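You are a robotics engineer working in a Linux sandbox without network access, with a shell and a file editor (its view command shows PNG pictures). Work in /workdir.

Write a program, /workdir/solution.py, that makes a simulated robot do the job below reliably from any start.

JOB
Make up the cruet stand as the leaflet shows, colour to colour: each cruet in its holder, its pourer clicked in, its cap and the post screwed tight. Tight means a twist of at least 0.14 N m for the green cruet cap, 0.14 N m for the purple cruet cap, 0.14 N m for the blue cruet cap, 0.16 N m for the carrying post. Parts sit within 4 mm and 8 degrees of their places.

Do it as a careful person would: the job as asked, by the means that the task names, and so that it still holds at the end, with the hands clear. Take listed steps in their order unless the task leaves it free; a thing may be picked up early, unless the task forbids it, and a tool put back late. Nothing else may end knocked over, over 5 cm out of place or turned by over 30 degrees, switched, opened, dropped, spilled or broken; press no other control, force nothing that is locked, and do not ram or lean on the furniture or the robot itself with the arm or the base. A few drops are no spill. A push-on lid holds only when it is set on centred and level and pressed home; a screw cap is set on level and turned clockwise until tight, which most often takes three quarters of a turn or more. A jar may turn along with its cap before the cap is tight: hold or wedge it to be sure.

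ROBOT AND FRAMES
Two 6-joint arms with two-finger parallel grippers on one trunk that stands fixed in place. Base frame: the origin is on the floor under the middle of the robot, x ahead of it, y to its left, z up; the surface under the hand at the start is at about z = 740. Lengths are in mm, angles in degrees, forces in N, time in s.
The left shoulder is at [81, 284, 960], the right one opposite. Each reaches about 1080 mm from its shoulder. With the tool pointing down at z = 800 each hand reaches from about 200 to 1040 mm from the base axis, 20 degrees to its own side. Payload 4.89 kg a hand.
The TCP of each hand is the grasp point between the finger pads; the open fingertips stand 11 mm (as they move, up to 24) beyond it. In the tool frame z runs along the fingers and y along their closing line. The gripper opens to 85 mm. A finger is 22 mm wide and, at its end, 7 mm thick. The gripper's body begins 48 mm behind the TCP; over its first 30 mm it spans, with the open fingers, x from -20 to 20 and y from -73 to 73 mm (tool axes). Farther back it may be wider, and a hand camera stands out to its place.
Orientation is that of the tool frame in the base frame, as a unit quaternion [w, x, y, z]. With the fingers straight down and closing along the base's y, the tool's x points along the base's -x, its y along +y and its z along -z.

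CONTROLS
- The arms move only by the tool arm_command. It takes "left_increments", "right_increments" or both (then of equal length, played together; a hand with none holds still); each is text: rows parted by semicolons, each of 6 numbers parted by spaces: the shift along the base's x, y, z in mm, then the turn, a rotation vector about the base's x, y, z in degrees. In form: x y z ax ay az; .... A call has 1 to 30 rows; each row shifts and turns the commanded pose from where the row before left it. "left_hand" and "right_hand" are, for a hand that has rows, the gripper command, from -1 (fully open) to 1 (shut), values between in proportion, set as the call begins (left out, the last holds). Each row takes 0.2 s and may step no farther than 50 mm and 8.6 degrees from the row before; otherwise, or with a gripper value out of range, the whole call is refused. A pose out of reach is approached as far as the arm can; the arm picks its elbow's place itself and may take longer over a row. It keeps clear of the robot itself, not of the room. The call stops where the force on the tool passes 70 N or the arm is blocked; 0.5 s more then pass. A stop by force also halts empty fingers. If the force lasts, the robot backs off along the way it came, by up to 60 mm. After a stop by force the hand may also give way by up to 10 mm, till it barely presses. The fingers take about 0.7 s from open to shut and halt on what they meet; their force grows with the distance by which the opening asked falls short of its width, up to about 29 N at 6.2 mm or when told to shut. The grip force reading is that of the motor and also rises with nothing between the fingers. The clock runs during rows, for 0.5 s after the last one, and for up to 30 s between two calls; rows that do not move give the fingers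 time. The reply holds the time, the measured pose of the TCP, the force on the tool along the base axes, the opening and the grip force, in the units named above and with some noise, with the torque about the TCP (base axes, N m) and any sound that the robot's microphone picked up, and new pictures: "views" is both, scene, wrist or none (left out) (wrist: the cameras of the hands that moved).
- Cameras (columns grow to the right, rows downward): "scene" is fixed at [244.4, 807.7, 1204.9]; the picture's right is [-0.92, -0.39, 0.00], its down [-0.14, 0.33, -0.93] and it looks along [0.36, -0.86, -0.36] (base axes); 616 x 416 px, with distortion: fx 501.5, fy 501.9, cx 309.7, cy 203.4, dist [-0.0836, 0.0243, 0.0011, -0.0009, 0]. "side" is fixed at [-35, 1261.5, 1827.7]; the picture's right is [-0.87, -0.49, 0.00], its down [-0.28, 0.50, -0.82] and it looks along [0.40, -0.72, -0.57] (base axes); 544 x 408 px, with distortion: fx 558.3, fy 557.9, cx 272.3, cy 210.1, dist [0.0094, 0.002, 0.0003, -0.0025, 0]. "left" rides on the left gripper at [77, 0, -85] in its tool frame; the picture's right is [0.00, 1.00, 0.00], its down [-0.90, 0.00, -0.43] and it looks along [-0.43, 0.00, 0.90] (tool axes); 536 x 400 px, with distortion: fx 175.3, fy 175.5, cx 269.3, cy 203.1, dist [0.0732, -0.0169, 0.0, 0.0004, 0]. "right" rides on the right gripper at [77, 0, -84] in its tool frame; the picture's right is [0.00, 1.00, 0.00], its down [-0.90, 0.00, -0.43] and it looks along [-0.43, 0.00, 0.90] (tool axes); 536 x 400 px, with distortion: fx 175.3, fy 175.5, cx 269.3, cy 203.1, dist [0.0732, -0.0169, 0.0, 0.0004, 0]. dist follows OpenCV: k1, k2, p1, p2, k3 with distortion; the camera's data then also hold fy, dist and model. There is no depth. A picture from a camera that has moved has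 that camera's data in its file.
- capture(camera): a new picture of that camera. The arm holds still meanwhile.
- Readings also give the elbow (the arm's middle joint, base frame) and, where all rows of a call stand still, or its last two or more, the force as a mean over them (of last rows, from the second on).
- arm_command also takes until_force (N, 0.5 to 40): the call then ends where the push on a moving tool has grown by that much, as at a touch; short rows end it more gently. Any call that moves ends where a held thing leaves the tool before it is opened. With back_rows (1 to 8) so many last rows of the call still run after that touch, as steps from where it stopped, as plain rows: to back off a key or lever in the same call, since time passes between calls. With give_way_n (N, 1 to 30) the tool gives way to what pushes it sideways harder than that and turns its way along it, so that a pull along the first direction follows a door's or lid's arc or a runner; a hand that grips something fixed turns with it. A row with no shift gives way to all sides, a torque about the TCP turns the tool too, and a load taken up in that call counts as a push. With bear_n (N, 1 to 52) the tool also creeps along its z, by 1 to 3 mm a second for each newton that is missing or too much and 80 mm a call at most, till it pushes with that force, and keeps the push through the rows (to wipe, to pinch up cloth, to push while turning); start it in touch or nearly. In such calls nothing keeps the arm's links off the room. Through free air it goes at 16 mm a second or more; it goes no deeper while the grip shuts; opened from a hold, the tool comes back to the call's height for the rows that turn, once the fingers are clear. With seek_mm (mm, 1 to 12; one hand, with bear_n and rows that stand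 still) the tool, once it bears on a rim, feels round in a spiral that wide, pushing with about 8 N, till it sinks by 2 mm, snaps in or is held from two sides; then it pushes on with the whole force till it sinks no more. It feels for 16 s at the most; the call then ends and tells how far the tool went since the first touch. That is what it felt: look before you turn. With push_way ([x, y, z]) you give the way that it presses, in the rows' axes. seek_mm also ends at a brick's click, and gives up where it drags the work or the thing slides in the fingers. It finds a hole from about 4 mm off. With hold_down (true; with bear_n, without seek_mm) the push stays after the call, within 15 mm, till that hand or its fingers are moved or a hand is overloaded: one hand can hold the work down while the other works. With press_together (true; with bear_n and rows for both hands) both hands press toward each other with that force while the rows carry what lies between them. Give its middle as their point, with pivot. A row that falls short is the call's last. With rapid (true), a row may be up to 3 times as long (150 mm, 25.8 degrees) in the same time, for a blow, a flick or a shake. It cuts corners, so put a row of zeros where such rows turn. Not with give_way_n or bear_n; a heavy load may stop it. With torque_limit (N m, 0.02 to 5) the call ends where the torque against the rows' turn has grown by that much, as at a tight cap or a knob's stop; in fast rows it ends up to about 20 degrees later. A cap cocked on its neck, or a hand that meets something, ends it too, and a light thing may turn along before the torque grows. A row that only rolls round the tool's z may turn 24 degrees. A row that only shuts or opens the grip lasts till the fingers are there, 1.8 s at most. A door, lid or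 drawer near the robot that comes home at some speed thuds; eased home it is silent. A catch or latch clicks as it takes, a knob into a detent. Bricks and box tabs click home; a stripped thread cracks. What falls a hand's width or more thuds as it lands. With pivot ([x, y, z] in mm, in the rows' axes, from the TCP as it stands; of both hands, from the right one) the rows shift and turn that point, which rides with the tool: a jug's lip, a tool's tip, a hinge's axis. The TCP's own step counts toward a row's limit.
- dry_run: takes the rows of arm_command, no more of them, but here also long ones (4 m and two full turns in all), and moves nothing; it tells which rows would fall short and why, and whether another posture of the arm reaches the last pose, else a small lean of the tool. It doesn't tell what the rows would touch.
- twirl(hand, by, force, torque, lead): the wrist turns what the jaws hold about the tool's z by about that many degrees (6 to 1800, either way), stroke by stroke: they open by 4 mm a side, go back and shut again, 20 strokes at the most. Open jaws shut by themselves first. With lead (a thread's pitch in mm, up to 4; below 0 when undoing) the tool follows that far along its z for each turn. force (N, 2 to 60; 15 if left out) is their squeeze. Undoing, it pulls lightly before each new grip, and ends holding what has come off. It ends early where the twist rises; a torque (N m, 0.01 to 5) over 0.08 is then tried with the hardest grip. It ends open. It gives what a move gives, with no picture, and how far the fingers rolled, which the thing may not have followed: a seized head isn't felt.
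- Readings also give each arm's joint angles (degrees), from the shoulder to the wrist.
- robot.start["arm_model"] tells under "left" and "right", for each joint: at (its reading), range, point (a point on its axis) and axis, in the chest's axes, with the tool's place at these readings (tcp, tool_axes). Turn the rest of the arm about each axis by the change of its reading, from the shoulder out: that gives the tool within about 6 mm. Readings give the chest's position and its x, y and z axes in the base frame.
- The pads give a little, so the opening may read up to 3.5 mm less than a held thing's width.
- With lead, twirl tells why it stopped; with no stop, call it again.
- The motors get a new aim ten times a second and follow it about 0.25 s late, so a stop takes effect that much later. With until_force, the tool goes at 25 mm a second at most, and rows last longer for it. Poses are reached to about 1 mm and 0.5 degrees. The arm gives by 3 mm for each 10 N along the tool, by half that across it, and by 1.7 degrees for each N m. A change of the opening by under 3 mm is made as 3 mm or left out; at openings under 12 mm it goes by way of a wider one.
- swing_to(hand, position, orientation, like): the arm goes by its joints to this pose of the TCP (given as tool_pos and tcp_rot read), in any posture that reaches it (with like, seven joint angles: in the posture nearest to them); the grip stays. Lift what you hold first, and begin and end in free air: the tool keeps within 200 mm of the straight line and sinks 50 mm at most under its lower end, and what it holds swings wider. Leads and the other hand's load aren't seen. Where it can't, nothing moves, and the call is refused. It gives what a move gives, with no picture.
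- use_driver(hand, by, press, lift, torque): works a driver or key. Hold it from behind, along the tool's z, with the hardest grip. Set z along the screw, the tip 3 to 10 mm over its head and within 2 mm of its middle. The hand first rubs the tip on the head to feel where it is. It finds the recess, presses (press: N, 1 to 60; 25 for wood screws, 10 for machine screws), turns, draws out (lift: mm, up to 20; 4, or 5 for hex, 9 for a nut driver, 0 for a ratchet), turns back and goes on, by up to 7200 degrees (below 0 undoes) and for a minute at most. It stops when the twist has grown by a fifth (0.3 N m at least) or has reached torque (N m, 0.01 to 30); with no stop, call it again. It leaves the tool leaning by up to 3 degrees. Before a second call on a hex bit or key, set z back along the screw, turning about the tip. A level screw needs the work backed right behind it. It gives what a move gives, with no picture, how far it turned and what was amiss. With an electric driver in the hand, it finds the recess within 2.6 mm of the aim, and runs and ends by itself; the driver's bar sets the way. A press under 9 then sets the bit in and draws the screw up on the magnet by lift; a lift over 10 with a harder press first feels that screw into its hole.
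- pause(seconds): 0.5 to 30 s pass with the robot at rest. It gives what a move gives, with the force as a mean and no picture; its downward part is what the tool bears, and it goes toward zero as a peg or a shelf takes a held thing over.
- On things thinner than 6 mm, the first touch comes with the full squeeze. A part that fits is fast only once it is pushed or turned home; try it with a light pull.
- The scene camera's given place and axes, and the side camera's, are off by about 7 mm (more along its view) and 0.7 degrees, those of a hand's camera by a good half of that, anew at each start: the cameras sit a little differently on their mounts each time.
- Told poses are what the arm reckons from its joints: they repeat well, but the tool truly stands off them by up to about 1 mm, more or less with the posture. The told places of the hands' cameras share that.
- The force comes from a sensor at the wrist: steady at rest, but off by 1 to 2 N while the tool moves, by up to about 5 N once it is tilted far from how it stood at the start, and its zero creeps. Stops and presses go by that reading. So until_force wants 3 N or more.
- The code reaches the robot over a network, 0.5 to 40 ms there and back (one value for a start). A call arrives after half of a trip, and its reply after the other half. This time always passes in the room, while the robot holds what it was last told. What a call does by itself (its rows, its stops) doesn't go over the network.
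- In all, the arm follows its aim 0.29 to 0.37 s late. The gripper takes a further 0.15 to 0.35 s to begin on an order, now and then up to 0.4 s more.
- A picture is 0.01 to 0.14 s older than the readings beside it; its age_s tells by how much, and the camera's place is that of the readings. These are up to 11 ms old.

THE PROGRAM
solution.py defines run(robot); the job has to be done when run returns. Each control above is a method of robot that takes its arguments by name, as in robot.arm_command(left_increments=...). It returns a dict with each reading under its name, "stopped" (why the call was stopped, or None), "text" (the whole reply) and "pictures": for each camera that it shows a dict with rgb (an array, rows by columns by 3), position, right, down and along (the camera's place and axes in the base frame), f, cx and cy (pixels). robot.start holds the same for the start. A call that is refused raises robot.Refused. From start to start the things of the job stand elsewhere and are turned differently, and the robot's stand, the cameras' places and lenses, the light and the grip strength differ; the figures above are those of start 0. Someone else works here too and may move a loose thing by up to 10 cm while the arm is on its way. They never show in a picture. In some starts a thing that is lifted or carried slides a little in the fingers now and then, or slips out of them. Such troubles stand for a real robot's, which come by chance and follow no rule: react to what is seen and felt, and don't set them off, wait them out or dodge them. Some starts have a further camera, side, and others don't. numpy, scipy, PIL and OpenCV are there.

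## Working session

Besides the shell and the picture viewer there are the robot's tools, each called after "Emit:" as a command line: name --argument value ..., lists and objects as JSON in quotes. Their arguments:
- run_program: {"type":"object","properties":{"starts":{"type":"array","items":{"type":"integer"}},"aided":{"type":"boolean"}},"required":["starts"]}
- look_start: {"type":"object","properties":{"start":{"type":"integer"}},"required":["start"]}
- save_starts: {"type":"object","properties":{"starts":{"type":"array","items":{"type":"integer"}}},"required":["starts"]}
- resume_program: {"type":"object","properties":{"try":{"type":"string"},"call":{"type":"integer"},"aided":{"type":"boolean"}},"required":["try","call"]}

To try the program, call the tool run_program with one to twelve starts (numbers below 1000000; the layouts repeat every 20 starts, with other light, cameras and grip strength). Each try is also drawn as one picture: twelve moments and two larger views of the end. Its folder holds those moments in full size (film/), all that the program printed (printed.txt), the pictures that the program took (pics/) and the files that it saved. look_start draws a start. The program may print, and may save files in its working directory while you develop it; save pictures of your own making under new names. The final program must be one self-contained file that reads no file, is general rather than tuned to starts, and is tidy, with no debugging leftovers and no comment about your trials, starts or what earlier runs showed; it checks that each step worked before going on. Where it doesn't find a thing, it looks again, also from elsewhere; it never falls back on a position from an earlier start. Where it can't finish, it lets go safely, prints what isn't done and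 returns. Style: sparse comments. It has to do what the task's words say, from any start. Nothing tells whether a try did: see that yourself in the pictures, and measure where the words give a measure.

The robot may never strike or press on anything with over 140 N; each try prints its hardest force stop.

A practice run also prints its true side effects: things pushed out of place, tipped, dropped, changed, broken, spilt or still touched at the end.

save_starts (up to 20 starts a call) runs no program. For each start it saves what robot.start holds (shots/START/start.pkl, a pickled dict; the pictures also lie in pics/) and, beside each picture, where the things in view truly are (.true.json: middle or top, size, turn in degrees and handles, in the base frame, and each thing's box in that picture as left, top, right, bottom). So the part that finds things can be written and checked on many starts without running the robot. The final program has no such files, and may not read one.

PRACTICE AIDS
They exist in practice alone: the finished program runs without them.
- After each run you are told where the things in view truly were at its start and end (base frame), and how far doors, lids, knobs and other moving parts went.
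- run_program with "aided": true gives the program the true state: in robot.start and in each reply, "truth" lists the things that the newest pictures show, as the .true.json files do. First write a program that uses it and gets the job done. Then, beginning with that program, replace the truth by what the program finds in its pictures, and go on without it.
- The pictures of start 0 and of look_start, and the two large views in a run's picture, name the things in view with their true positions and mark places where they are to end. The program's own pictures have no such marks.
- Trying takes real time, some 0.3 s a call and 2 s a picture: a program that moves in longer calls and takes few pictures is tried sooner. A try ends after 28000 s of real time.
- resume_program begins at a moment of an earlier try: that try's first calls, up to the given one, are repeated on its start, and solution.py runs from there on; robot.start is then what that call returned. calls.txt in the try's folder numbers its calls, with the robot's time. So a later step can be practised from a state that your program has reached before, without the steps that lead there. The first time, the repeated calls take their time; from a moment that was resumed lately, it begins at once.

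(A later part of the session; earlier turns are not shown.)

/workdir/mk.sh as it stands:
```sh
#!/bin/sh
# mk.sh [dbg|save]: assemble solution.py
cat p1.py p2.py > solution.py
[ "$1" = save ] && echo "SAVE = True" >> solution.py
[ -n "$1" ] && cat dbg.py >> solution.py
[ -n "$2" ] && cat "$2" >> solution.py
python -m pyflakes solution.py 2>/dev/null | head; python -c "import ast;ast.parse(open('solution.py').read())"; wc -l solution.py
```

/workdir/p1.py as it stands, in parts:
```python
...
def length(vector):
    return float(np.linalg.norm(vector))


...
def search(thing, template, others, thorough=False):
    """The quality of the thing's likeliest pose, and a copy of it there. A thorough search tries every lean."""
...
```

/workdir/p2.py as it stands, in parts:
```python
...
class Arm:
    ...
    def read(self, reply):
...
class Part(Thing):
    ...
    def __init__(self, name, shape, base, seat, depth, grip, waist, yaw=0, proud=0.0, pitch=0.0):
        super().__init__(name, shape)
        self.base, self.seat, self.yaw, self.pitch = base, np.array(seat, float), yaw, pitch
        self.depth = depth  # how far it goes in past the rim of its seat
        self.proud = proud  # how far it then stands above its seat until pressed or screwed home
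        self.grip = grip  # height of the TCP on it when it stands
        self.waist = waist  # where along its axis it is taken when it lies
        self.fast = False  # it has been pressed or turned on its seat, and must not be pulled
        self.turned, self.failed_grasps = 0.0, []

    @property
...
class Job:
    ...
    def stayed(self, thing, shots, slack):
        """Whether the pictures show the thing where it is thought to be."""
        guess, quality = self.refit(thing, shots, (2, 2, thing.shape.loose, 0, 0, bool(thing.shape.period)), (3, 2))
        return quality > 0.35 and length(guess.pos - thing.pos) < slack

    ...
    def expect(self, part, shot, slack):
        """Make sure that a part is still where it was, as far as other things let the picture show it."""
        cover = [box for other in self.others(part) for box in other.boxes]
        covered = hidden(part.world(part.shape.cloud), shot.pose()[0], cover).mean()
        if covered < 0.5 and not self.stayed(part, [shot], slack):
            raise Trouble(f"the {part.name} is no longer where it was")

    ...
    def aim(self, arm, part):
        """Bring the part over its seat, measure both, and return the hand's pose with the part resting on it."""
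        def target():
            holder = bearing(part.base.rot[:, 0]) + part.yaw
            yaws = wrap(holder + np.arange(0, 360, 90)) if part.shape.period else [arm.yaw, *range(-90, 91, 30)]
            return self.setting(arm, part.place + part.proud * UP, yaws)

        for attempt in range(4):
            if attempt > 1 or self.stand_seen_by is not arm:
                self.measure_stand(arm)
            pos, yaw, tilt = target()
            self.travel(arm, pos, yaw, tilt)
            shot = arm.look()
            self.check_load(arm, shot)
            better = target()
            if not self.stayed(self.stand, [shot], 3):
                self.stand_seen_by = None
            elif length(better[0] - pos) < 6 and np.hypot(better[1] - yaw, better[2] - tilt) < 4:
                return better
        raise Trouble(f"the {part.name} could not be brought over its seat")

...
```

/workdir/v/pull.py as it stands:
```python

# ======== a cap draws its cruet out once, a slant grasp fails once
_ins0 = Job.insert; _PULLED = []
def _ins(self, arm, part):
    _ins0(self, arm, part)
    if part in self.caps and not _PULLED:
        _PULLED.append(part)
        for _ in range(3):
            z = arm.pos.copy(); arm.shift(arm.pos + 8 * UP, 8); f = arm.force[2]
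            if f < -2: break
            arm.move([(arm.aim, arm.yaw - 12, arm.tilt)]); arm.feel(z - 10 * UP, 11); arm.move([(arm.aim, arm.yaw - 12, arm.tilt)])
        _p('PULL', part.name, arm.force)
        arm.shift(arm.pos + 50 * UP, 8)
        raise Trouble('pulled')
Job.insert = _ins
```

```bash
cd /workdir && sed -n 603,630p runs/030_start561/log.txt | cut -c1-190; echo; sed -n 461,468p runs/030_start564/log.txt | cut -c1-190; cat sv.py; grep -l "took .* cruet .* tilt 40" runs/*/log.txt; grep -h "took .* cruet .* tilt 40" runs/*/log.txt
```

```text
1540.5    TRUTH blue pourer [411.0, -73.0, 757.0] -> [411.0, -73.0, 762.0] 90
1549.9     search blue cruet [275, 276] q 0.46 err [-0.8  0.3  1.4] tilt 89/90 cpu 0.5
1549.9       fit blue cap [275, 276] q 0.88 moved [-0.2  0.  -0.7] rot [0. 0. 0.] err [ 0.3 -0.1 -0.7] tilt 0/0
1556.0       fit blue cruet [277] q 0.57 moved [ 0.8 -0.8 -0.6] rot [-0.   0.  -0.1] err [ 0.1 -0.5  0.7] tilt 89/90
1559.6   feel False at [411.  -15.2 772.4] from goal [0.7 0.5 0.1] F [ 0.4 -0.4 -0.3]
1559.6       fit blue cruet [278] q 0.13 moved [ 0.7 -0.6 -1.2] rot [0.  0.  0.2] err [-0.1 -0.2  0.2] tilt 89/90
1559.6 TROUBLE the blue cruet is no longer where it was call 907
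1580.2     search blue cruet [279, 280, 281, 282] q 0.47 err [-0.4  0.3  1. ] tilt 89/90 cpu 11.5
1580.2       fit blue cap [279, 280, 281, 282] q 0.89 moved [-0.1  0.3  0.3] rot [0. 0. 0.] err [ 0.1  0.2 -0.4] tilt 0/0
1596.4       fit blue cruet [283] q 0.76 moved [0.2 0.5 1.2] rot [ 0.  -0.   0.3] err [-0.1  0.8  2.1] tilt 89/90
1599.4   feel False at [411.6  -7.4 774.9] from goal [1.  0.8 0.2] F [ 1.1 -0.3  0.8]
1599.4       fit blue cruet [284] q 0.70 moved [0.2 0.6 1. ] rot [0.  0.  0.2] err [-0.2  0.9  2. ] tilt 89/90
1599.4       fit blue cruet [279, 280, 281, 282, 284] q 0.51 moved [-0.  -0.1  0.2] rot [0. 0. 0.] err [-0.4  0.2  1.2] tilt 89/90
1601.5       fit-held blue cruet [285] q 0.69 moved [ 0.6 -0.3 -0.7] rot [0. 0. 0.] err [0.3 1.8 0.9] tilt 89/90
1601.5   took blue cruet right yaw -90 tilt 0 w 44.9 load [54.2 -0.  12. ] call 925
1602.8    TRUTH blue pourer [411.0, -73.0, 762.0] -> [411.0, -73.0, 812.0] 90
1606.3    TRUTH blue pourer [411.0, -74.0, 812.0] -> [411.0, -74.0, 770.0] 90
1606.3   feel False at [410.9  -8.6 782.9] from goal [0.9 0.6 0.4] F [ 1.5 -0.5 -2.9]
1607.9    TRUTH blue pourer [411.0, -74.0, 770.0] -> [411.0, -74.0, 763.0] 90
1607.9   feel True at [411.2  -8.5 775.2] from goal [ 1.2  0.7 60.7] F [ 1.4  0.2 -1.8]
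1618.3     search blue cruet [286, 287] q 0.48 err [-0.3  1.1  0.8] tilt 90/90 cpu 0.5
1618.3       fit blue cap [286, 287] q 0.88 moved [ 0.3 -0.6 -0.5] rot [0. 0. 0.] err [ 0.4 -0.4 -0.9] tilt 0/0
1623.9       fit blue cruet [288] q 0.56 moved [ 0.8 -0.4 -0. ] rot [-0.  -0.  -0.1] err [0.5 0.6 0.8] tilt 90/90
1627.8   feel True at [411.3 -17.  773. ] from goal [ 0.6 -0.1  1.3] F [ 0.7 -0.4 -0.6]
1628.8       fit blue cruet [289] q 0.00 moved [0.8 0.4 0.1] rot [0.  0.  0.2] err [0.4 1.5 0.9] tilt 90/90
1628.8 TROUBLE the blue cruet is no longer where it was call 943
1649.4     search blue cruet [290, 291, 292, 293] q 0.53 err [-0.3  1.1  0.9] tilt 89/90 cpu 11.8
1649.4       fit blue cap [290, 291, 292, 293] q 0.88 moved [-0.3  0.6  0.4] rot [0. 0. 0.] err [ 0.1  0.2 -0.5] tilt 0/0

1407.3   feel True at [ 515.  -149.6  776.4] from goal [ 1.6  0.8 61.7] F [ 0.9  0.1 -2.4]
1418.4     search blue cruet [193, 194] q 0.49 err [-0.8 -0.2  1.7] tilt 89/90 cpu 0.5
1418.4       fit blue cap [193, 194] q 0.90 moved [ 1.6 -0.1  0.5] rot [0. 0. 0.] err [-1.5  0.2  0.5] tilt 0/0
1424.2       fit blue cruet [195] q 0.56 moved [ 1.1 -1.1 -0.5] rot [-0.   0.  -0.3] err [ 0.3 -1.2  1.2] tilt 89/90
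1428.2   feel False at [ 513.4 -156.   771.9] from goal [-0.8  0.2 -0.7] F [ 0.2 -1.5  0.8]
1428.2       fit blue cruet [196] q 0.00 moved [0. 0. 0.] rot [0. 0. 0.] err [-0.8 -0.2  1.7] tilt 89/90
1428.2 TROUBLE the blue cruet is no longer where it was call 757
1449.6     search blue cruet [197, 198, 199, 200] q 0.57 err [-0.4 -0.2  1.1] tilt 89/90 cpu 11.4
# sv.py out scale cols run n1 n2 ... : montage of saved shots (rotated so that ahead is up)
import sys,pickle,cv2,numpy as np
out,sc,cols,run=sys.argv[1],float(sys.argv[2]),int(sys.argv[3]),sys.argv[4]
crop=None; ims=[]
for a in sys.argv[5:]:
    if a.startswith('crop='): crop=[int(x) for x in a[5:].split(',')]; continue
    if a.startswith('run='): run=a[4:]; continue
    d=pickle.load(open(f'runs/{run}/s{int(a):03d}.pkl','rb')); im=cv2.imdecode(d['rgb'],1)[...,::-1]
    if crop: im=im[crop[1]:crop[3],crop[0]:crop[2]]
    im=np.ascontiguousarray(cv2.resize(im,None,fx=sc,fy=sc,interpolation=cv2.INTER_CUBIC)); cv2.putText(im,a,(4,16),0,.55,(0,255,255),1); ims.append(im)
while len(ims)%cols: ims.append(ims[0]*0)
cv2.imwrite(out,np.vstack([np.hstack(ims[i:i+cols]) for i in range(0,len(ims),cols)]))
runs/012_start85/log.txt
runs/019_start220/log.txt
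runs/019_start221/log.txt
runs/019_start223/log.txt
runs/019_start226/log.txt
runs/019_start232/log.txt
runs/021_start260/log.txt
runs/021_start261/log.txt
runs/021_start263/log.txt
runs/021_start265/log.txt
runs/021_start272/log.txt
runs/025_start414/log.txt
 228.8   took green cruet left yaw -90 tilt 40 w 45.2 load [-42.4  -0.   46.8] call 141
 242.1   took purple cruet left yaw -90 tilt 40 w 44.9 load [-41.4   0.1  47.5] call 140
 386.6   took green cruet left yaw -90 tilt 40 w 44.9 load [-42.1   0.   48. ] call 230
 309.4   took green cruet left yaw -91 tilt 40 w 44.6 load [-42.1  -0.1  47.2] call 185
1178.8   took green cruet left yaw -90 tilt 40 w 45.2 load [-41.7  -0.4  48.5] call 664
 269.2   took green cruet left yaw -90 tilt 40 w 45.2 load [-42.    0.2  47.7] call 166
2922.8   took green cruet left yaw -91 tilt 40 w 45.2 load [-41.1   0.1  47.8] call 1593
 207.3   took blue cruet left yaw -91 tilt 40 w 44.8 load [-42.3   0.1  48. ] call 104
 357.6   took green cruet left yaw -91 tilt 40 w 44.9 load [-40.9  -0.3  46.7] call 187
 246.4   took purple cruet left yaw -90 tilt 40 w 45.2 load [-40.6   0.1  47.3] call 129
 489.8   took green cruet left yaw -90 tilt 40 w 45.2 load [-41.7  -0.1  46.8] call 253
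 307.1   took purple cruet left yaw -90 tilt 40 w 44.8 load [-42.3   0.2  47.7] call 157
 360.6   took green cruet left yaw -91 tilt 40 w 44.8 load [-41.5  -0.1  48. ] call 187
 327.8   took green cruet left yaw -91 tilt 40 w 45.2 load [-42.6  -0.   47.3] call 186
```

```bash
cd /workdir && python sv.py v/a.png 1 2 030_start561 277 278 289 run=030_start564 196; for r in $(grep -l "took .* cruet .* tilt 40" runs/*/log.txt); do echo $r; grep -B6 "took .* cruet .* tilt 40" $r | grep "fit [a-z]* cruet \[[0-9]*\]" | cut -c1-100; done; echo; grep -c "no longer where" runs/*/log.txt | grep -v ":0"
```

```text
runs/012_start85/log.txt
 222.7       fit green cruet [43] q 0.63 moved [0.4 1.  0. ] rot [ 0.  0. -0.] err [-0.7 -0.8  1.1] 
 226.4       fit green cruet [44] q 0.50 moved [-0.  -0.4  0. ] rot [ 0.  0. -0.] err [-1.  -2.2  1.
runs/019_start220/log.txt
 235.1       fit purple cruet [40] q 0.68 moved [ 0.2  0.6 -0.1] rot [-0.  -0.  -0.1] err [-1.3 -0.4
 239.0       fit purple cruet [41] q 0.52 moved [ 0.1 -0.6  0.1] rot [-0.   0.  -0.2] err [-1.4 -1.6
 380.8       fit green cruet [66] q 0.65 moved [ 0.8  1.1 -1.1] rot [-0.   0.   0.2] err [-1.2 -0.4 
 384.5       fit green cruet [67] q 0.41 moved [ 0.5  0.1 -0.7] rot [-0.   0.   0.2] err [-1.6 -1.5 
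runs/019_start221/log.txt
 303.3       fit green cruet [51] q 0.77 moved [ 0.9  1.4 -0.4] rot [ 0. -0.  0.] err [1.3 1.1 0.7] 
 307.2       fit green cruet [52] q 0.42 moved [ 0.8  0.5 -0.6] rot [-0. -0.  0.] err [1.2 0.2 0.5] 
runs/019_start223/log.txt
1173.0       fit green cruet [184] q 0.70 moved [ 0.6  0.9 -1. ] rot [0.  0.  0.1] err [-0.6  0.3  0
1176.8       fit green cruet [185] q 0.58 moved [ 0.3  0.2 -0.6] rot [ 0. -0.  0.] err [-0.9 -0.4  0
runs/019_start226/log.txt
 263.4       fit green cruet [48] q 0.67 moved [ 0.2  0.6 -1. ] rot [0.  0.  0.2] err [ 0.5 -0.3  1.
 267.1       fit green cruet [49] q 0.69 moved [-0.2  0.1  0. ] rot [ 0.   0.  -0.1] err [ 0.  -0.8 
runs/019_start232/log.txt
2917.1       fit green cruet [452] q 0.66 moved [ 0.4  0.7 -1.1] rot [0.  0.  0.2] err [0.6 0.9 0.6]
2920.7       fit green cruet [453] q 0.58 moved [ 0.   0.5 -0.5] rot [0. 0. 0.] err [0.2 0.7 1.2] ti
runs/021_start260/log.txt
 201.6       fit blue cruet [31] q 0.69 moved [ 0.5  1.  -0.7] rot [0. 0. 0.] err [0.8 1.3 1.4] tilt
 205.2       fit blue cruet [32] q 0.69 moved [ 0.2  1.1 -0.2] rot [ 0. -0. -0.] err [0.5 1.5 1.9] t
runs/021_start261/log.txt
 351.7       fit green cruet [58] q 0.86 moved [ 1.   0.5 -0.5] rot [ 0.  -0.   0.2] err [-0.5  0.6 
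 355.4       fit green cruet [59] q 0.76 moved [ 0.6 -0.2  0. ] rot [-0.  -0.  -0.1] err [-0.9 -0.1 
runs/021_start263/log.txt
 240.6       fit purple cruet [39] q 0.81 moved [ 0.6  1.1 -1.5] rot [0.  0.  0.4] err [-1.   0.3  0
 244.4       fit purple cruet [40] q 0.54 moved [-0.1 -0.1 -1. ] rot [ 0.  -0.  -0.1] err [-1.7 -0.9
 483.8       fit green cruet [76] q 0.84 moved [ 0.4  1.1 -1. ] rot [0.  0.  0.4] err [-1.1  0.   0.
 487.6       fit green cruet [77] q 0.75 moved [ 0.   0.5 -0.8] rot [0. 0. 0.] err [-1.5 -0.7  1.1] 
runs/021_start265/log.txt
 301.0       fit purple cruet [46] q 0.84 moved [ 0.4  0.4 -1.1] rot [-0.   0.  -0.1] err [-0.7  1.3
 304.9       fit purple cruet [47] q 0.59 moved [ 0.7  0.2 -2.9] rot [-0.   0.  -0.1] err [-0.4  1. 
runs/021_start272/log.txt
 354.6       fit green cruet [58] q 0.42 moved [ 0.6  1.5 -2. ] rot [0.  0.  0.1] err [-0.1 -0.4  0.
 358.3       fit green cruet [59] q 0.42 moved [ 0.3  1.4 -1. ] rot [-0.  -0.  -0.1] err [-0.4 -0.5 
runs/025_start414/log.txt
 322.1       fit green cruet [42] q 0.66 moved [ 0.7  1.2 -1.3] rot [0.  0.  0.1] err [ 0.   2.  -0.
 325.8       fit green cruet [43] q 0.43 moved [ 0.6  0.5 -0.5] rot [ 0.  0. -0.] err [-0.   1.3  0.

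runs/012_start93/log.txt:1
runs/014_start118/log.txt:1
runs/014_start128/log.txt:1
runs/015_start158/log.txt:1
runs/016_start166/log.txt:1
runs/018_start214/log.txt:1
runs/019_start220/log.txt:1
runs/019_start225/log.txt:5
runs/030_start561/log.txt:6
runs/030_start564/log.txt:6
```

View /workdir/v/a.png

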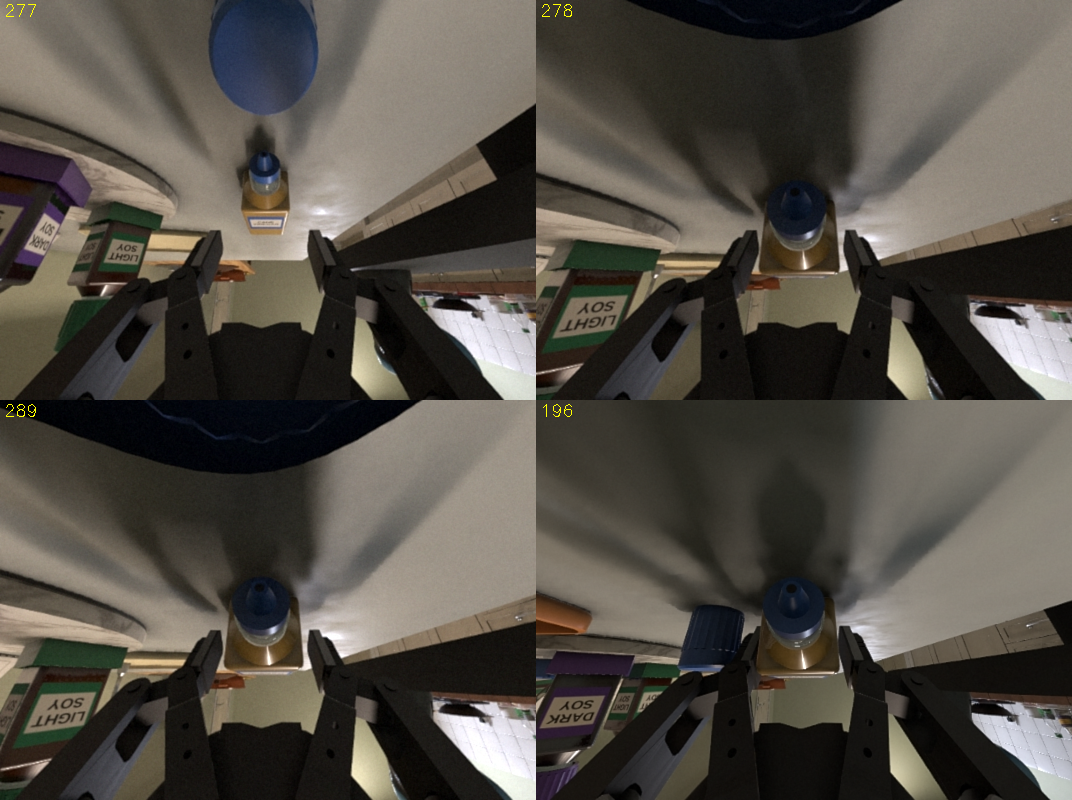

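```bash
cd /workdir && cat > t38.py <<'EOF'
import glob,re,collections,numpy as np
Q=collections.defaultdict(list)
for f in sorted(glob.glob('runs/0[23]*/log.txt')):
    L=open(f).read().splitlines()
    for i,l in enumerate(L):
        m=re.search(r'took (\w+ ?\w*?) (left|right) yaw (\S+) tilt (\S+)',l)
        if not m: continue
        qs=[re.search(r'fit %s \[\d+\] q (\S+).*tilt (\d+)/'%m[1],x) for x in L[max(i-9,0):i]]
        qs=[(float(q[1]),int(q[2])) for q in qs if q]
        if len(qs)>=2:
            Q[m[1],'slant' if abs(float(m[4]))>20 else 'lying' if qs[-1][1]>45 else 'upright'].append((qs[-2][0],qs[-1][0]))
for k in sorted(Q):
    a=np.array(Q[k]); print('%-26s n %3d  above min %.2f med %.2f   close min %.2f med %.2f'%(' '.join(k),len(a),a[:,0].min(),np.median(a[:,0]),a[:,1].min(),np.median(a[:,1])))
EOF
python t38.py; grep -B3 "no longer" runs/019_start225/log.txt runs/019_start220/log.txt runs/018_start214/log.txt | cut -c1-190
```

```text
blue cap lying             n   5  above min 0.72 med 0.82   close min 0.59 med 0.74
blue cap slant             n   5  above min 0.81 med 0.82   close min 0.73 med 0.81
blue cap upright           n  67  above min 0.52 med 0.89   close min 0.42 med 0.86
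blue cruet lying           n  13  above min 0.62 med 0.76   close min 0.58 med 0.71
blue cruet slant           n   1  above min 0.69 med 0.69   close min 0.69 med 0.69
blue cruet upright         n  53  above min 0.58 med 0.78   close min 0.59 med 0.67
blue pourer lying          n  41  above min 0.68 med 0.83   close min 0.63 med 0.79
blue pourer slant          n  35  above min 0.77 med 0.83   close min 0.44 med 0.82
blue pourer upright        n  25  above min 0.72 med 0.78   close min 0.43 med 0.83
green cap lying            n   5  above min 0.70 med 0.85   close min 0.71 med 0.78
green cap slant            n   7  above min 0.73 med 0.77   close min 0.72 med 0.78
green cap upright          n  39  above min 0.55 med 0.61   close min 0.44 med 0.62
green cruet lying          n   5  above min 0.59 med 0.70   close min 0.65 med 0.73
green cruet slant          n   4  above min 0.42 med 0.75   close min 0.42 med 0.59
green cruet upright        n  56  above min 0.56 med 0.98   close min 0.74 med 0.79
green pourer upright       n  40  above min 0.70 med 0.77   close min 0.55 med 0.73
post lying                 n   2  above min 0.89 med 0.91   close min 0.51 med 0.61
post slant                 n   2  above min 0.83 med 0.84   close min 0.60 med 0.60
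post upright               n  49  above min 0.67 med 0.79   close min 0.59 med 0.69
purple cap upright         n  36  above min 0.73 med 0.80   close min 0.45 med 0.74
purple cruet lying         n   2  above min 0.70 med 0.72   close min 0.63 med 0.72
purple cruet slant         n   2  above min 0.81 med 0.82   close min 0.54 med 0.56
purple cruet upright       n  52  above min 0.63 med 0.98   close min 0.64 med 0.79
purple pourer lying        n   4  above min 0.79 med 0.85   close min 0.64 med 0.73
purple pourer slant        n   4  above min 0.76 med 0.85   close min 0.60 med 0.66
purple pourer upright      n  41  above min 0.67 med 0.80   close min 0.48 med 0.78
runs/019_start225/log.txt- 362.8       fit green pourer [64] q 0.62 moved [-0.6  0.3 -0.1] rot [0. 0. 0.] err [ 0.5  0.6 -1.2] tilt 128/90
runs/019_start225/log.txt- 366.6   feel False at [ 820.2 -293.2  771.7] from goal [ 1.7 -1.3  1. ] F [ 0.1  0.4 -0.1]
runs/019_start225/log.txt- 366.6       fit green pourer [65] q 0.00 moved [0. 0. 0.] rot [0. 0. 0.] err [ 1.1  0.2 -1.1] tilt 128/90
runs/019_start225/log.txt: 366.6 TROUBLE the green pourer is no longer where it was call 222
--
runs/019_start225/log.txt- 403.2       fit green pourer [72] q 0.50 moved [-1.3 -0.  -0.1] rot [0. 0. 0.] err [-1.3  3.2 -3.7] tilt 128/90
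runs/019_start225/log.txt- 406.9   feel False at [ 818.7 -290.8  769. ] from goal [ 0.1 -0.2  0.7] F [ 0.1  0.2 -0.5]
runs/019_start225/log.txt- 406.9       fit green pourer [73] q 0.00 moved [0. 0. 0.] rot [0. 0. 0.] err [-0.   3.2 -3.6] tilt 128/90
runs/019_start225/log.txt: 406.9 TROUBLE the green pourer is no longer where it was call 250
--
runs/019_start225/log.txt- 418.9       fit green pourer [76] q 0.93 moved [-0.6 -0.5  0.1] rot [0. 0. 0.] err [ 1.1  0.1 -0.6] tilt 89/90
runs/019_start225/log.txt- 422.7   feel False at [ 819.4 -292.2  770.3] from goal [ 0.9 -0.3  0.3] F [ 0.3  0.  -0.4]
runs/019_start225/log.txt- 422.7       fit green pourer [77] q 0.00 moved [0. 0. 0.] rot [0. 0. 0.] err [ 1.7  0.7 -0.6] tilt 89/90
runs/019_start225/log.txt: 422.7 TROUBLE the green pourer is no longer where it was call 262
--
runs/019_start225/log.txt- 434.9       fit green pourer [80] q 0.83 moved [-0.6 -0.1  0. ] rot [0. 0. 0.] err [ 1.6  0.2 -1. ] tilt 89/90
runs/019_start225/log.txt- 438.7   feel False at [ 819.8 -292.4  770. ] from goal [ 0.8 -0.2  0.4] F [0.3 0.2 0. ]
runs/019_start225/log.txt- 438.7       fit green pourer [81] q 0.00 moved [0. 0. 0.] rot [0. 0. 0.] err [ 2.2  0.3 -1. ] tilt 89/90
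runs/019_start225/log.txt: 438.7 TROUBLE the green pourer is no longer where it was call 274
--
runs/019_start225/log.txt- 450.7       fit green pourer [84] q 0.89 moved [-0.8 -0.1  0. ] rot [0. 0. 0.] err [ 1.   0.7 -0.4] tilt 89/90
runs/019_start225/log.txt- 454.5   feel False at [ 818.7 -292.1  769.9] from goal [ 0.1 -0.3 -0.3] F [-0.2  0.5  0. ]
runs/019_start225/log.txt- 454.5       fit green pourer [85] q 0.00 moved [0. 0. 0.] rot [0. 0. 0.] err [ 1.8  0.7 -0.4] tilt 89/90
runs/019_start225/log.txt: 454.5 TROUBLE the green pourer is no longer where it was call 286
--
runs/019_start220/log.txt- 558.0       fit green pourer [96] q 0.46 moved [-0.3 -0.6 -0. ] rot [0. 0. 0.] err [ 0.  -0.9 -5.7] tilt 128/65
runs/019_start220/log.txt- 562.6   feel False at [626.8 -37.  763.3] from goal [-0.5 -0.6 -0.9] F [0.6 0.1 0. ]
runs/019_start220/log.txt- 562.6       fit green pourer [97] q 0.00 moved [0. 0. 0.] rot [0. 0. 0.] err [ 0.3 -0.3 -5.7] tilt 128/65
runs/019_start220/log.txt: 562.6 TROUBLE the green pourer is no longer where it was call 332
--
runs/018_start214/log.txt- 345.2       fit blue pourer [62] q 0.83 moved [ 1.  -4.6  0. ] rot [0. 0. 0.] err [-0.8 -3.8  0.6] tilt 90/90
runs/018_start214/log.txt- 348.1   feel False at [ 495.2 -161.5  767.9] from goal [ 0.7 -0.1  0.3] F [2.9 0.1 1.9]
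runs/018_start214/log.txt- 348.1       fit blue pourer [63] q 0.45 moved [ 0.9 -4.   0. ] rot [0. 0. 0.] err [-0.8 -3.2  0.6] tilt 90/90
runs/018_start214/log.txt: 348.1 TROUBLE the blue pourer is no longer where it was call 216
```

```bash
cd /workdir && python - <<'EOF'
s = open('p2.py').read()

def rep(a, b):
    global s
    assert s.count(a) == 1, (s.count(a), a)
    s = s.replace(a, b)

rep('''        """Make sure that a part is still where it was, as far as other things let the picture show it."""
''', '''        """Make sure that a part is still where it was, unless it is covered or was missed there in error before."""
''')
rep("""        if covered < 0.5 and not self.stayed(part, [shot], slack):
""", """        if covered < 0.5 and length(part.middle - part.missed_at) > 6 and not self.stayed(part, [shot], slack):
            part.missed_at = part.middle
""")
rep("""        self.turned, self.failed_grasps = 0.0, []
""", """        self.turned, self.failed_grasps, self.missed_at = 0.0, [], np.zeros(3)
""")
open('p2.py', 'w').write(s)
EOF
awk 'length > 120' p2.py
cat > t39.py <<'EOF'
import glob,re,collections,numpy as np
Q=collections.defaultdict(list)
for f in sorted(glob.glob('runs/02[1-79]*/log.txt')):
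    L=open(f).read().splitlines(); cur=None
    for i,l in enumerate(L):
        m=re.search(r'MOUNT (.*) call',l)
        if m:
            if cur:
                for x in L[i-1:i-4:-1]:
                    q=re.search(r'fit %s \[.*\] q (\S+)'%cur,x)
                    if q: Q['confirm',cur].append((float(q[1]),f[5:-8])); break
            cur=m[1]; first=True
        if 'END' in l and cur:
            q=re.search(r'fit %s \[.*\] q (\S+)'%cur,L[i-1])
            if q: Q['confirm',cur].append((float(q[1]),f[5:-8]))
        q=re.search(r'fit stand \[\d+\] q (\S+)',l)
        if q and cur: Q['aim-stand',cur.split()[-1]].append((float(q[1]),f[5:-8]))
        q=re.search(r'fit stand \[\d+, \d+\] q (\S+)',l)
        if q and cur: Q['measure-stand',cur.split()[-1]].append((float(q[1]),f[5:-8]))
        q=re.search(r'search (.*) \[\d+, \d+\] q (\S+) err \[(.*)\]',l)
        if q and q[1]==cur and np.linalg.norm([float(v) for v in q[3].split()])<5: Q['locate',cur].append((float(q[2]),f[5:-8]))
for k in sorted(Q):
    a=sorted(Q[k]); print('%-26s n %3d med %.2f low'%(' '.join(k),len(a),a[len(a)//2][0]),' '.join('%.2f(%s)'%(q,f.replace('_start','/')) for q,f in a[:4]))
EOF
python t39.py
```

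```text
aim-stand cap              n  68 med 0.58 low 0.42(029/543) 0.42(029/543) 0.43(021/272) 0.44(021/261)
aim-stand cruet            n  76 med 0.72 low 0.54(021/276) 0.58(025/412) 0.60(025/413) 0.61(021/272)
aim-stand post             n  24 med 0.54 low 0.49(021/272) 0.50(021/278) 0.50(025/415) 0.50(025/418)
aim-stand pourer           n  69 med 0.63 low 0.43(029/543) 0.46(021/272) 0.47(029/543) 0.49(021/265)
confirm blue cap           n  19 med 0.86 low 0.75(025/418) 0.81(025/417) 0.82(021/260) 0.82(021/276)
confirm blue cruet         n  20 med 0.71 low 0.62(025/416) 0.64(021/276) 0.67(021/272) 0.68(025/418)
confirm blue pourer        n  20 med 0.87 low 0.78(021/276) 0.79(025/417) 0.80(025/414) 0.81(025/409)
confirm green cap          n  19 med 0.86 low 0.82(021/260) 0.84(021/263) 0.84(021/267) 0.84(025/409)
confirm green cruet        n  20 med 0.75 low 0.59(025/414) 0.66(023/309) 0.69(025/409) 0.69(025/416)
confirm green pourer       n  20 med 0.88 low 0.80(023/309) 0.83(025/409) 0.84(021/276) 0.86(025/418)
confirm post               n  19 med 0.75 low 0.69(021/260) 0.71(029/555) 0.72(021/263) 0.72(025/414)
confirm purple cap         n  19 med 0.86 low 0.81(029/543) 0.82(021/261) 0.84(021/260) 0.85(021/263)
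confirm purple cruet       n  20 med 0.79 low 0.64(029/543) 0.67(021/263) 0.67(021/272) 0.71(029/547)
confirm purple pourer      n  20 med 0.90 low 0.81(029/543) 0.82(021/261) 0.85(021/260) 0.86(021/263)
locate blue cap            n  29 med 0.70 low 0.61(021/276) 0.62(021/265) 0.62(025/416) 0.64(029/543)
locate blue cruet          n  22 med 0.75 low 0.50(021/260) 0.64(021/261) 0.71(021/267) 0.73(025/416)
locate blue pourer         n  59 med 0.80 low 0.37(021/276) 0.72(023/309) 0.72(025/409) 0.73(021/261)
locate green cap           n  32 med 0.73 low 0.62(021/263) 0.62(021/276) 0.63(021/265) 0.64(029/547)
locate green cruet         n  28 med 0.81 low 0.67(021/272) 0.71(021/261) 0.72(021/263) 0.72(025/414)
locate green pourer        n  19 med 0.80 low 0.71(025/409) 0.72(023/309) 0.72(025/414) 0.76(021/265)
locate post                n  23 med 0.82 low 0.74(021/272) 0.74(021/276) 0.76(025/416) 0.78(021/260)
locate purple cap          n  19 med 0.81 low 0.72(021/276) 0.75(021/261) 0.75(021/265) 0.76(021/263)
locate purple cruet        n  24 med 0.80 low 0.69(021/263) 0.71(021/261) 0.73(021/265) 0.74(021/263)
locate purple pourer       n  28 med 0.83 low 0.75(021/272) 0.75(021/276) 0.75(029/543) 0.77(021/260)
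measure-stand cap          n   4 med 0.64 low 0.58(025/415) 0.60(025/415) 0.64(025/417) 0.66(025/417)
measure-stand post         n  22 med 0.61 low 0.49(021/272) 0.52(025/409) 0.55(021/263) 0.57(025/413)
measure-stand pourer       n  22 med 0.61 low 0.45(029/543) 0.49(021/261) 0.49(021/272) 0.55(021/260)
```

```bash
cd /workdir && python - <<'EOF'
s = open('p2.py').read()
a = """            if not self.stayed(self.stand, [shot], 3):
"""
assert s.count(a) == 1
s = s.replace(a, """            if attempt < 2 and not self.stayed(self.stand, [shot], 3):
""")
open('p2.py', 'w').write(s)
EOF
./mk.sh save v/pull.py
```

```text
1371 solution.py
```

Emit:
run_program --starts '[561,564]' --aided true

```text
start 561: the program ran to its end; ended at 3603 s after 2023 calls; force stops 0; side effects: none; picture: runs/031_start561/film.png
truly, at the start (base frame, mm): cruet stand middle [619.0, -10.0, 758.0], turned -90.0 degrees; light soy cruet middle [606.0, 230.0, 800.0], turned -108.0 degrees; dark soy cruet middle [636.0, 325.0, 800.0], turned -108.0 degrees; vinegar cruet middle [701.0, 200.0, 800.0], turned -108.0 degrees; green pourer middle [605.0, -197.0, 758.0], turned 90.0 degrees; green cruet cap middle [700.0, -265.0, 764.0], turned 90.0 degrees; purple pourer middle [605.0, -265.0, 758.0], turned 90.0 degrees; purple cruet cap middle [700.0, -333.0, 764.0], turned 90.0 degrees; blue pourer middle [563.0, -286.0, 755.0], turned -70.0 degrees; blue cruet cap middle [700.0, -197.0, 764.0], turned 90.0 degrees; carrying post middle [738.0, 298.0, 839.0], turned 72.0 degrees; orange tray middle [655.0, -265.0, 747.0], turned -90.0 degrees; leaflet middle [930.0, -15.0, 873.0], turned -90.0 degrees; cream tray middle [669.0, 263.0, 752.0], turned -108.0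 degrees
truly, at the end (base frame, mm): cruet stand middle [619.0, -10.0, 758.0], turned -90.0 degrees; light soy cruet middle [590.0, 41.0, 812.0], turned -60.0 degrees; dark soy cruet middle [590.0, -60.0, 812.0], turned -120.0 degrees; vinegar cruet middle [677.0, -10.0, 812.0], turned -1.0 degrees; green pourer middle [590.0, 41.0, 875.0], turned 120.0 degrees; green cruet cap middle [590.0, 41.0, 874.0], turned 122.0 degrees; purple pourer middle [590.0, -60.0, 875.0], turned 61.0 degrees; purple cruet cap middle [829.0, -124.0, 757.0], turned 4.0 degrees; blue pourer middle [677.0, -10.0, 875.0], turned 167.0 degrees; blue cruet cap middle [677.0, -10.0, 874.0], turned 71.0 degrees; carrying post middle [619.0, -10.0, 851.0], turned 77.0 degrees; orange tray middle [655.0, -265.0, 747.0], turned -90.0 degrees; cream tray middle [669.0, 263.0, 752.0], turned -108.0 degrees
pulled
the blue cap met no seat
the blue cap met no seat
the blue cap met no seat
the blue cap met no seat
the blue cap met no seat
the blue cap met no seat
the blue cap met no seat
the blue cap met no seat
the blue cap met no seat
the blue cap met no seat
the blue cap met no seat
The green cap stands a twist of 0.20 N m.
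the purple cap did not come tight
the fingers met something at the purple cap
the purple cap did not come tight
the fingers met something at the purple cap
the fingers met something at the purple cap
the purple cap did not come tight
the fingers met something at the purple cap
the fingers met something at the blue cruet
the fingers met something at the blue cruet
the blue cruet slid down in the fingers
the blue cruet is no longer where it was
The blue cap stands a twist of 0.26 N m.
the fingers met something at the purple cap
the fingers met something at the purple cap
the fingers met something at the purple cap
the fingers met something at the purple cap
the fingers met something at the purple cap
the fingers met something at the purple cap
the fingers met something at the purple cap
the fingers met something at the purple cap
the fingers met something at the purple cap
the fingers met something at the purple cap
the fingers met something at the purple cap
the fingers met something at the purple cap
The post stands a twist of 0.21 N m.
Not done: purple cap

start 564: the program ran to its end; ended at 1904 s after 938 calls; force stops 0; side effects: none; picture: runs/031_start564/film.png
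truly, at the start (base frame, mm): cruet stand middle [783.0, -13.0, 758.0], turned -101.0 degrees; light soy cruet middle [720.0, 186.0, 800.0], turned -91.0 degrees; dark soy cruet middle [723.0, 286.0, 800.0], turned -91.0 degrees; vinegar cruet middle [820.0, 184.0, 800.0], turned -91.0 degrees; green pourer middle [718.0, -189.0, 758.0], turned 88.0 degrees; green cruet cap middle [810.0, -260.0, 764.0], turned 88.0 degrees; purple pourer middle [715.0, -257.0, 758.0], turned 88.0 degrees; purple cruet cap middle [808.0, -328.0, 764.0], turned 88.0 degrees; blue pourer middle [501.0, -296.0, 751.0], turned 158.0 degrees; blue cruet cap middle [813.0, -192.0, 764.0], turned 88.0 degrees; carrying post middle [828.0, 289.0, 839.0], turned 89.0 degrees; orange tray middle [765.0, -259.0, 747.0], turned -92.0 degrees; cream tray middle [771.0, 235.0, 752.0], turned -91.0 degrees
truly, at the end (base frame, mm): cruet stand middle [784.0, -13.0, 758.0], turned -101.0 degrees; light soy cruet middle [764.0, 42.0, 812.0], turned -73.0 degrees; dark soy cruet middle [746.0, -57.0, 812.0], turned -133.0 degrees; vinegar cruet middle [841.0, -24.0, 812.0], turned 167.0 degrees; green pourer middle [764.0, 42.0, 875.0], turned 85.0 degrees; green cruet cap middle [764.0, 42.0, 874.0], turned 56.0 degrees; purple pourer middle [746.0, -57.0, 875.0], turned 57.0 degrees; purple cruet cap middle [746.0, -57.0, 874.0], turned 86.0 degrees; blue pourer middle [841.0, -24.0, 875.0], turned 23.0 degrees; blue cruet cap middle [841.0, -24.0, 874.0], turned 67.0 degrees; carrying post middle [784.0, -13.0, 851.0], turned 97.0 degrees
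pulled
the blue cap met no seat
the blue cap met no seat
the blue cap met no seat
the blue cap met no seat
the blue cap met no seat
the blue cap met no seat
the blue cap met no seat
the blue cap met no seat
the blue cap met no seat
the blue cap met no seat
the blue cap met no seat
The green cap stands a twist of 0.23 N m.
The purple cap stands a twist of 0.24 N m.
the blue cruet is no longer where it was
The blue cap stands a twist of 0.25 N m.
The post stands a twist of 0.24 N m.
The cruet stand is made up.
```

```bash
cd /workdir && n=$(grep -n "MOUNT purple cap" runs/031_start561/log.txt | head -1 | cut -d: -f1); tail -n +$n runs/031_start561/log.txt | grep -n "TROUBLE\|TRUTH\|MOUNT\|took\|heard\|search purple cap\|mouth\|feel True" | cut -c1-150 | awk 'NR<=75'
```

```text
1:1515.5 MOUNT purple cap call 921
2:1526.3     search purple cap [307, 308] q 0.83 err [ 0.5  0.1 -0.6] tilt 0/0 cpu 0.2
3:1526.3     mouth purple cap -0.29
10:1533.7   took purple cap right yaw 0 tilt 0 w 34.0 load [ 1.2 -0.2 40.4] call 934
29:1569.6   feel True at [594.5 -58.  921.9] from goal [ 2.3 -0.8 37.7] F [0.8 0.6 0.9]
48:1603.2   feel True at [597.2 -56.6 912.9] from goal [ 1.  -0.2 28.7] F [0.8 0.5 1.5]
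49:1607.2   feel True at [595.2 -55.5 912.9] from goal [-0.4 -0.6 28.7] F [3.7 0.7 1. ]
50:1611.1   feel True at [592.9 -55.2 913.1] from goal [-0.8  0.1 28.9] F [1.8 2.5 1.2]
51:1615.0   feel True at [591.3 -56.4 913.1] from goal [-0.6  1.8 28.9] F [2.  2.6 1.3]
52:1619.0   feel True at [593.6 -58.8 913. ] from goal [-0.1  1.2 28.8] F [1.3 0.5 1.4]
53:1623.0   feel True at [595.6 -59.4 913. ] from goal [ 0.6  0.1 28.8] F [2.8 0.9 1.1]
72:1657.8   feel True at [599.6 -56.2 895.3] from goal [ 1.2  0.1 10.8] F [3.7 1.  2. ]
73:1659.1    TRUTH purple cruet cap [598.0, -56.0, 876.0] -> [602.0, -51.0, 869.0] 21
74:1660.3    TRUTH purple pourer [576.0, -84.0, 877.0] -> [569.0, -82.0, 877.0] 16
75:1660.3    TRUTH purple cruet cap [602.0, -51.0, 869.0] -> [596.0, -52.0, 873.0] 17
76:1681.8    TRUTH dark soy cruet [581.0, -70.0, 818.0] -> [578.0, -75.0, 818.0] 23
77:1681.8    TRUTH purple pourer [569.0, -82.0, 877.0] -> [563.0, -94.0, 875.0] 23
78:1681.8    TRUTH purple cruet cap [596.0, -52.0, 873.0] -> [753.0, -100.0, 757.0] 90
79:1681.8    TRUTH blue pourer [547.0, -14.0, 840.0] -> [545.0, -16.0, 836.0] 63
90:1690.1 TROUBLE the purple cap did not come tight call 1033
91:1709.2     search purple cap [345, 346, 347, 348] q 0.87 err [ 0.6  0.4 -0.6] tilt 89/90 cpu 0.3
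92:1709.2     mouth purple cap -0.38
93:1732.8     search purple cap [349, 350, 351, 352] q 0.81 err [-0.1  0.4  0.2] tilt 89/90 cpu 0.4
94:1732.8     mouth purple cap -0.17
101:1741.0   took purple cap right yaw -47 tilt 0 w 34.0 load [25.3 -0.1 13.6] call 1063
103:1752.1   feel True at [411.6 -11.6 771. ] from goal [ 0.8  1.7 61.1] F [1.2 0.3 0.4]
104:1762.5     search purple cap [356, 357] q 0.75 err [0.5 0.6 0.4] tilt 89/90 cpu 0.2
105:1762.5     mouth purple cap 0.00
108:1770.9   feel True at [408.7 -22.8 772.5] from goal [-0. -6.  5.] F [-0.3 -0.2  0.2]
109:1770.9 TROUBLE the fingers met something at the purple cap call 1079
110:1791.3     search purple cap [359, 360, 361, 362] q 0.80 err [0.9 0.6 0.1] tilt 89/90 cpu 0.4
111:1791.3     mouth purple cap -0.35
118:1800.7   took purple cap right yaw 90 tilt 0 w 33.3 load [-20.4   0.1  13.6] call 1097
120:1807.2   feel True at [411.8  -7.6 770.7] from goal [ 0.9  0.8 60.7] F [0.9 0.1 1.1]
121:1808.6    TRUTH purple cruet cap [412.0, -8.0, 757.0] -> [418.0, -8.0, 757.0] 90
122:1817.8     search purple cap [366, 367] q 0.82 err [1.2 1.2 0.1] tilt 89/90 cpu 0.2
123:1817.8     mouth purple cap 0.00
126:1826.3   feel True at [420.3 -21.  772.3] from goal [ 1.1 -3.8  5.2] F [-0.1  0.6 -0.4]
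130:1828.7   took purple cap right yaw 90 tilt 40 w 32.7 load [-14.9   0.   35. ] call 1117
135:1840.1   feel True at [410.3   7.3 773.4] from goal [-0.4  0.1 60.7] F [2.7 0.8 2.3]
136:1851.2     search purple cap [372, 373] q 0.85 err [ 0.6  0.4 -0.9] tilt 0/0 cpu 0.2
137:1851.2     mouth purple cap -0.29
144:1858.2   took purple cap right yaw 0 tilt 0 w 32.7 load [ 1.7 -0.  39.2] call 1139
164:1897.3   feel True at [594.9 -57.7 890.6] from goal [0.1 0.1 7.8] F [0.5 0.2 1.9]
165:1898.7    TRUTH purple cruet cap [593.0, -58.0, 872.0] -> [595.0, -53.0, 867.0] 16
166:1921.6    TRUTH dark soy cruet [579.0, -75.0, 817.0] -> [574.0, -74.0, 818.0] 27
167:1921.6    TRUTH purple pourer [566.0, -95.0, 874.0] -> [552.0, -93.0, 873.0] 27
168:1921.6    TRUTH purple cruet cap [595.0, -53.0, 868.0] -> [818.0, -113.0, 757.0] 90
179:1930.0 TROUBLE the purple cap did not come tight call 1173
180:1949.1     search purple cap [388, 389, 390, 391] q 0.14 err [-241.2    1.7   18. ] tilt 0/90 cpu 6.2
181:1971.9     search purple cap [392, 393, 394, 395] q 0.13 err [-237.4    2.2    9.1] tilt 89/90 cpu 6.2
182:2001.6     search purple cap [396, 397, 398, 399] q 0.67 err [-4.  -0.5 -0.1] tilt 89/90 cpu 0.4
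183:2026.5     search purple cap [400, 401, 402, 403] q 0.85 err [0.2 0.2 0. ] tilt 89/90 cpu 0.4
184:2026.5     mouth purple cap -0.63
188:2033.2   feel True at [ 819.9 -109.2  802.4] from goal [ 1.7  1.6 32.3] F [ 0.9 -0.4  0.4]
189:2033.2 TROUBLE the fingers met something at the purple cap call 1223
190:2053.6     search purple cap [405, 406, 407, 408] q 0.82 err [0.4 0.3 0. ] tilt 89/90 cpu 0.4
191:2053.6     mouth purple cap -0.58
194:2060.8    TRUTH leaflet [931.0, -15.0, 873.0] -> [938.0, -14.0, 873.0] 0
195:2060.8   feel True at [ 818.1 -102.3  787.4] from goal [-0.5  1.4 17.3] F [1.  0.2 0.3]
196:2060.8 TROUBLE the fingers met something at the purple cap call 1238
197:2082.2     search purple cap [410, 411, 412, 413] q 0.82 err [ 0.2  0.3 -0. ] tilt 89/90 cpu 0.4
198:2082.2     mouth purple cap -0.63
201:2090.1    TRUTH leaflet [938.0, -14.0, 873.0] -> [944.0, -12.0, 873.0] 0
202:2090.1   feel True at [ 819.4 -117.8  771.7] from goal [ 1.3 -0.1  1.6] F [ 0.  -0.2  0.6]
206:2092.5   took purple cap right yaw 88 tilt 0 w 33.7 load [15.   0.1 17.2] call 1258
208:2104.6   feel True at [410.3  -3.4 774.5] from goal [-0.1 -0.4 60.9] F [ 0.9 -0.6  1.3]
209:2105.8    TRUTH purple cruet cap [410.0, -8.0, 757.0] -> [418.0, -8.0, 757.0] 90
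210:2107.4    TRUTH purple cruet cap [418.0, -8.0, 757.0] -> [412.0, -8.0, 757.0] 90
211:2115.0     search purple cap [417, 418] q 0.82 err [ 1.2  0.4 -0.2] tilt 89/90 cpu 0.2
212:2115.0     mouth purple cap 0.00
215:2123.5   feel True at [411.7 -20.6 771.9] from goal [-1.4 -2.6  5. ] F [-0.7  0.2  0.1]
219:2126.5   took purple cap right yaw 89 tilt 40 w 32.7 load [-14.4   0.2  34.5] call 1278
224:2137.9   feel True at [410.2   6.9 773. ] from goal [-0.4 -0.1 60.4] F [2.2 0.8 3.2]
225:2149.3     search purple cap [423, 424] q 0.89 err [ 0.7  0.5 -0.7] tilt 0/0 cpu 0.2
```

```bash
cd /workdir && n=$(grep -n "MOUNT purple cap" runs/031_start561/log.txt | tail -1 | cut -d: -f1); tail -n +$n runs/031_start561/log.txt | head -36 | cut -c1-170
```

```text
3094.6 MOUNT purple cap call 1793
3104.4     search purple cap [560, 561] q 0.81 err [0.8 0.4 0.4] tilt 89/90 cpu 0.2
3104.4     mouth purple cap 0.00
3104.4       fit orange tray [560, 561] q 0.77 moved [-0.3 -0.8  0. ] rot [0. 0. 0.] err [ 1.2 -1.4  0. ] tilt 0/0
3109.4       fit purple cap [562] q 0.83 moved [-0.2  0.3  0.3] rot [0. 0. 0.] err [0.5 0.7 0.6] tilt 89/90
3111.6   feel True at [ 829.5 -128.8  783.4] from goal [-0.6 -0.2 12.9] F [-1.5  0.1  1.4]
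3111.6 TROUBLE the fingers met something at the purple cap call 1803
3133.2     search purple cap [563, 564, 565, 566] q 0.81 err [ 0.7  0.4 -0. ] tilt 89/90 cpu 0.4
3133.2     mouth purple cap -0.52
3133.2       fit orange tray [563, 564, 565, 566] q 0.73 moved [-0.4  1.2  0. ] rot [0.  0.  0.1] err [ 0.8 -0.2  0. ] tilt 0/0
3138.4       fit purple cap [567] q 0.84 moved [-0.5 -0.1  0.3] rot [0. 0. 0.] err [0.2 0.2 0.3] tilt 89/90
3140.6   feel True at [ 829.9 -115.1  784.8] from goal [ 0.8 -0.4 14.7] F [0.2 0.  0.7]
3140.6 TROUBLE the fingers met something at the purple cap call 1819
3162.1     search purple cap [568, 569, 570, 571] q 0.80 err [0.7 0.4 0. ] tilt 89/90 cpu 0.4
3162.1     mouth purple cap -0.62
3162.1       fit orange tray [568, 569, 570, 571] q 0.70 moved [ 0.3 -0.2  0. ] rot [ 0.  0. -0.] err [ 1.1 -0.4  0. ] tilt 0/0
3167.4       fit purple cap [572] q 0.82 moved [-0.4  0.1  0.2] rot [0. 0. 0.] err [0.3 0.5 0.2] tilt 89/90
3169.7   feel True at [ 829.9 -121.1  779.8] from goal [0.4 0.5 9.7] F [-0.1  0.4  1.3]
3169.7 TROUBLE the fingers met something at the purple cap call 1835
3191.3     search purple cap [573, 574, 575, 576] q 0.79 err [0.7 0.4 0. ] tilt 89/90 cpu 0.4
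3191.3     mouth purple cap -0.61
3191.3       fit orange tray [573, 574, 575, 576] q 0.76 moved [-0.   0.1  0. ] rot [0. 0. 0.] err [ 1.1 -0.3  0. ] tilt 0/0
3196.5       fit purple cap [577] q 0.84 moved [-0.4  0.3  0.4] rot [0. 0. 0.] err [0.3 0.6 0.4] tilt 89/90
3198.8   feel True at [ 830.5 -128.6  780.2] from goal [ 0.5  0.  10.1] F [-0.6  0.2  1. ]
3198.8 TROUBLE the fingers met something at the purple cap call 1851
3220.4     search purple cap [578, 579, 580, 581] q 0.81 err [ 0.8  0.4 -0.1] tilt 89/90 cpu 0.4
3220.4     mouth purple cap -0.61
3220.4       fit orange tray [578, 579, 580, 581] q 0.76 moved [-0.1  0.   0. ] rot [ 0.  0. -0.] err [ 1.  -0.3  0. ] tilt 0/0
3225.6       fit purple cap [582] q 0.87 moved [-0.4 -0.2  0.3] rot [0. 0. 0.] err [0.4 0.3 0.2] tilt 89/90
3228.0   feel True at [ 831.  -114.4  781.6] from goal [ 1.8  0.2 11.6] F [-0.3  0.1  1.5]
3228.0 TROUBLE the fingers met something at the purple cap call 1867
3249.6     search purple cap [583, 584, 585, 586] q 0.80 err [0.9 0.5 0. ] tilt 89/90 cpu 0.4
3249.6     mouth purple cap -0.75
3249.6       fit orange tray [583, 584, 585, 586] q 0.75 moved [0.2 0.1 0. ] rot [0. 0. 0.] err [ 1.2 -0.2  0. ] tilt 0/0
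3254.8       fit purple cap [587] q 0.87 moved [-0.5  0.1  0.4] rot [0. 0. 0.] err [0.4 0.6 0.4] tilt 89/90
3257.1   feel True at [ 829.1 -122.2  782.6] from goal [-0.7 -0.7 12.5] F [-1.4 -0.2  1.5]
```

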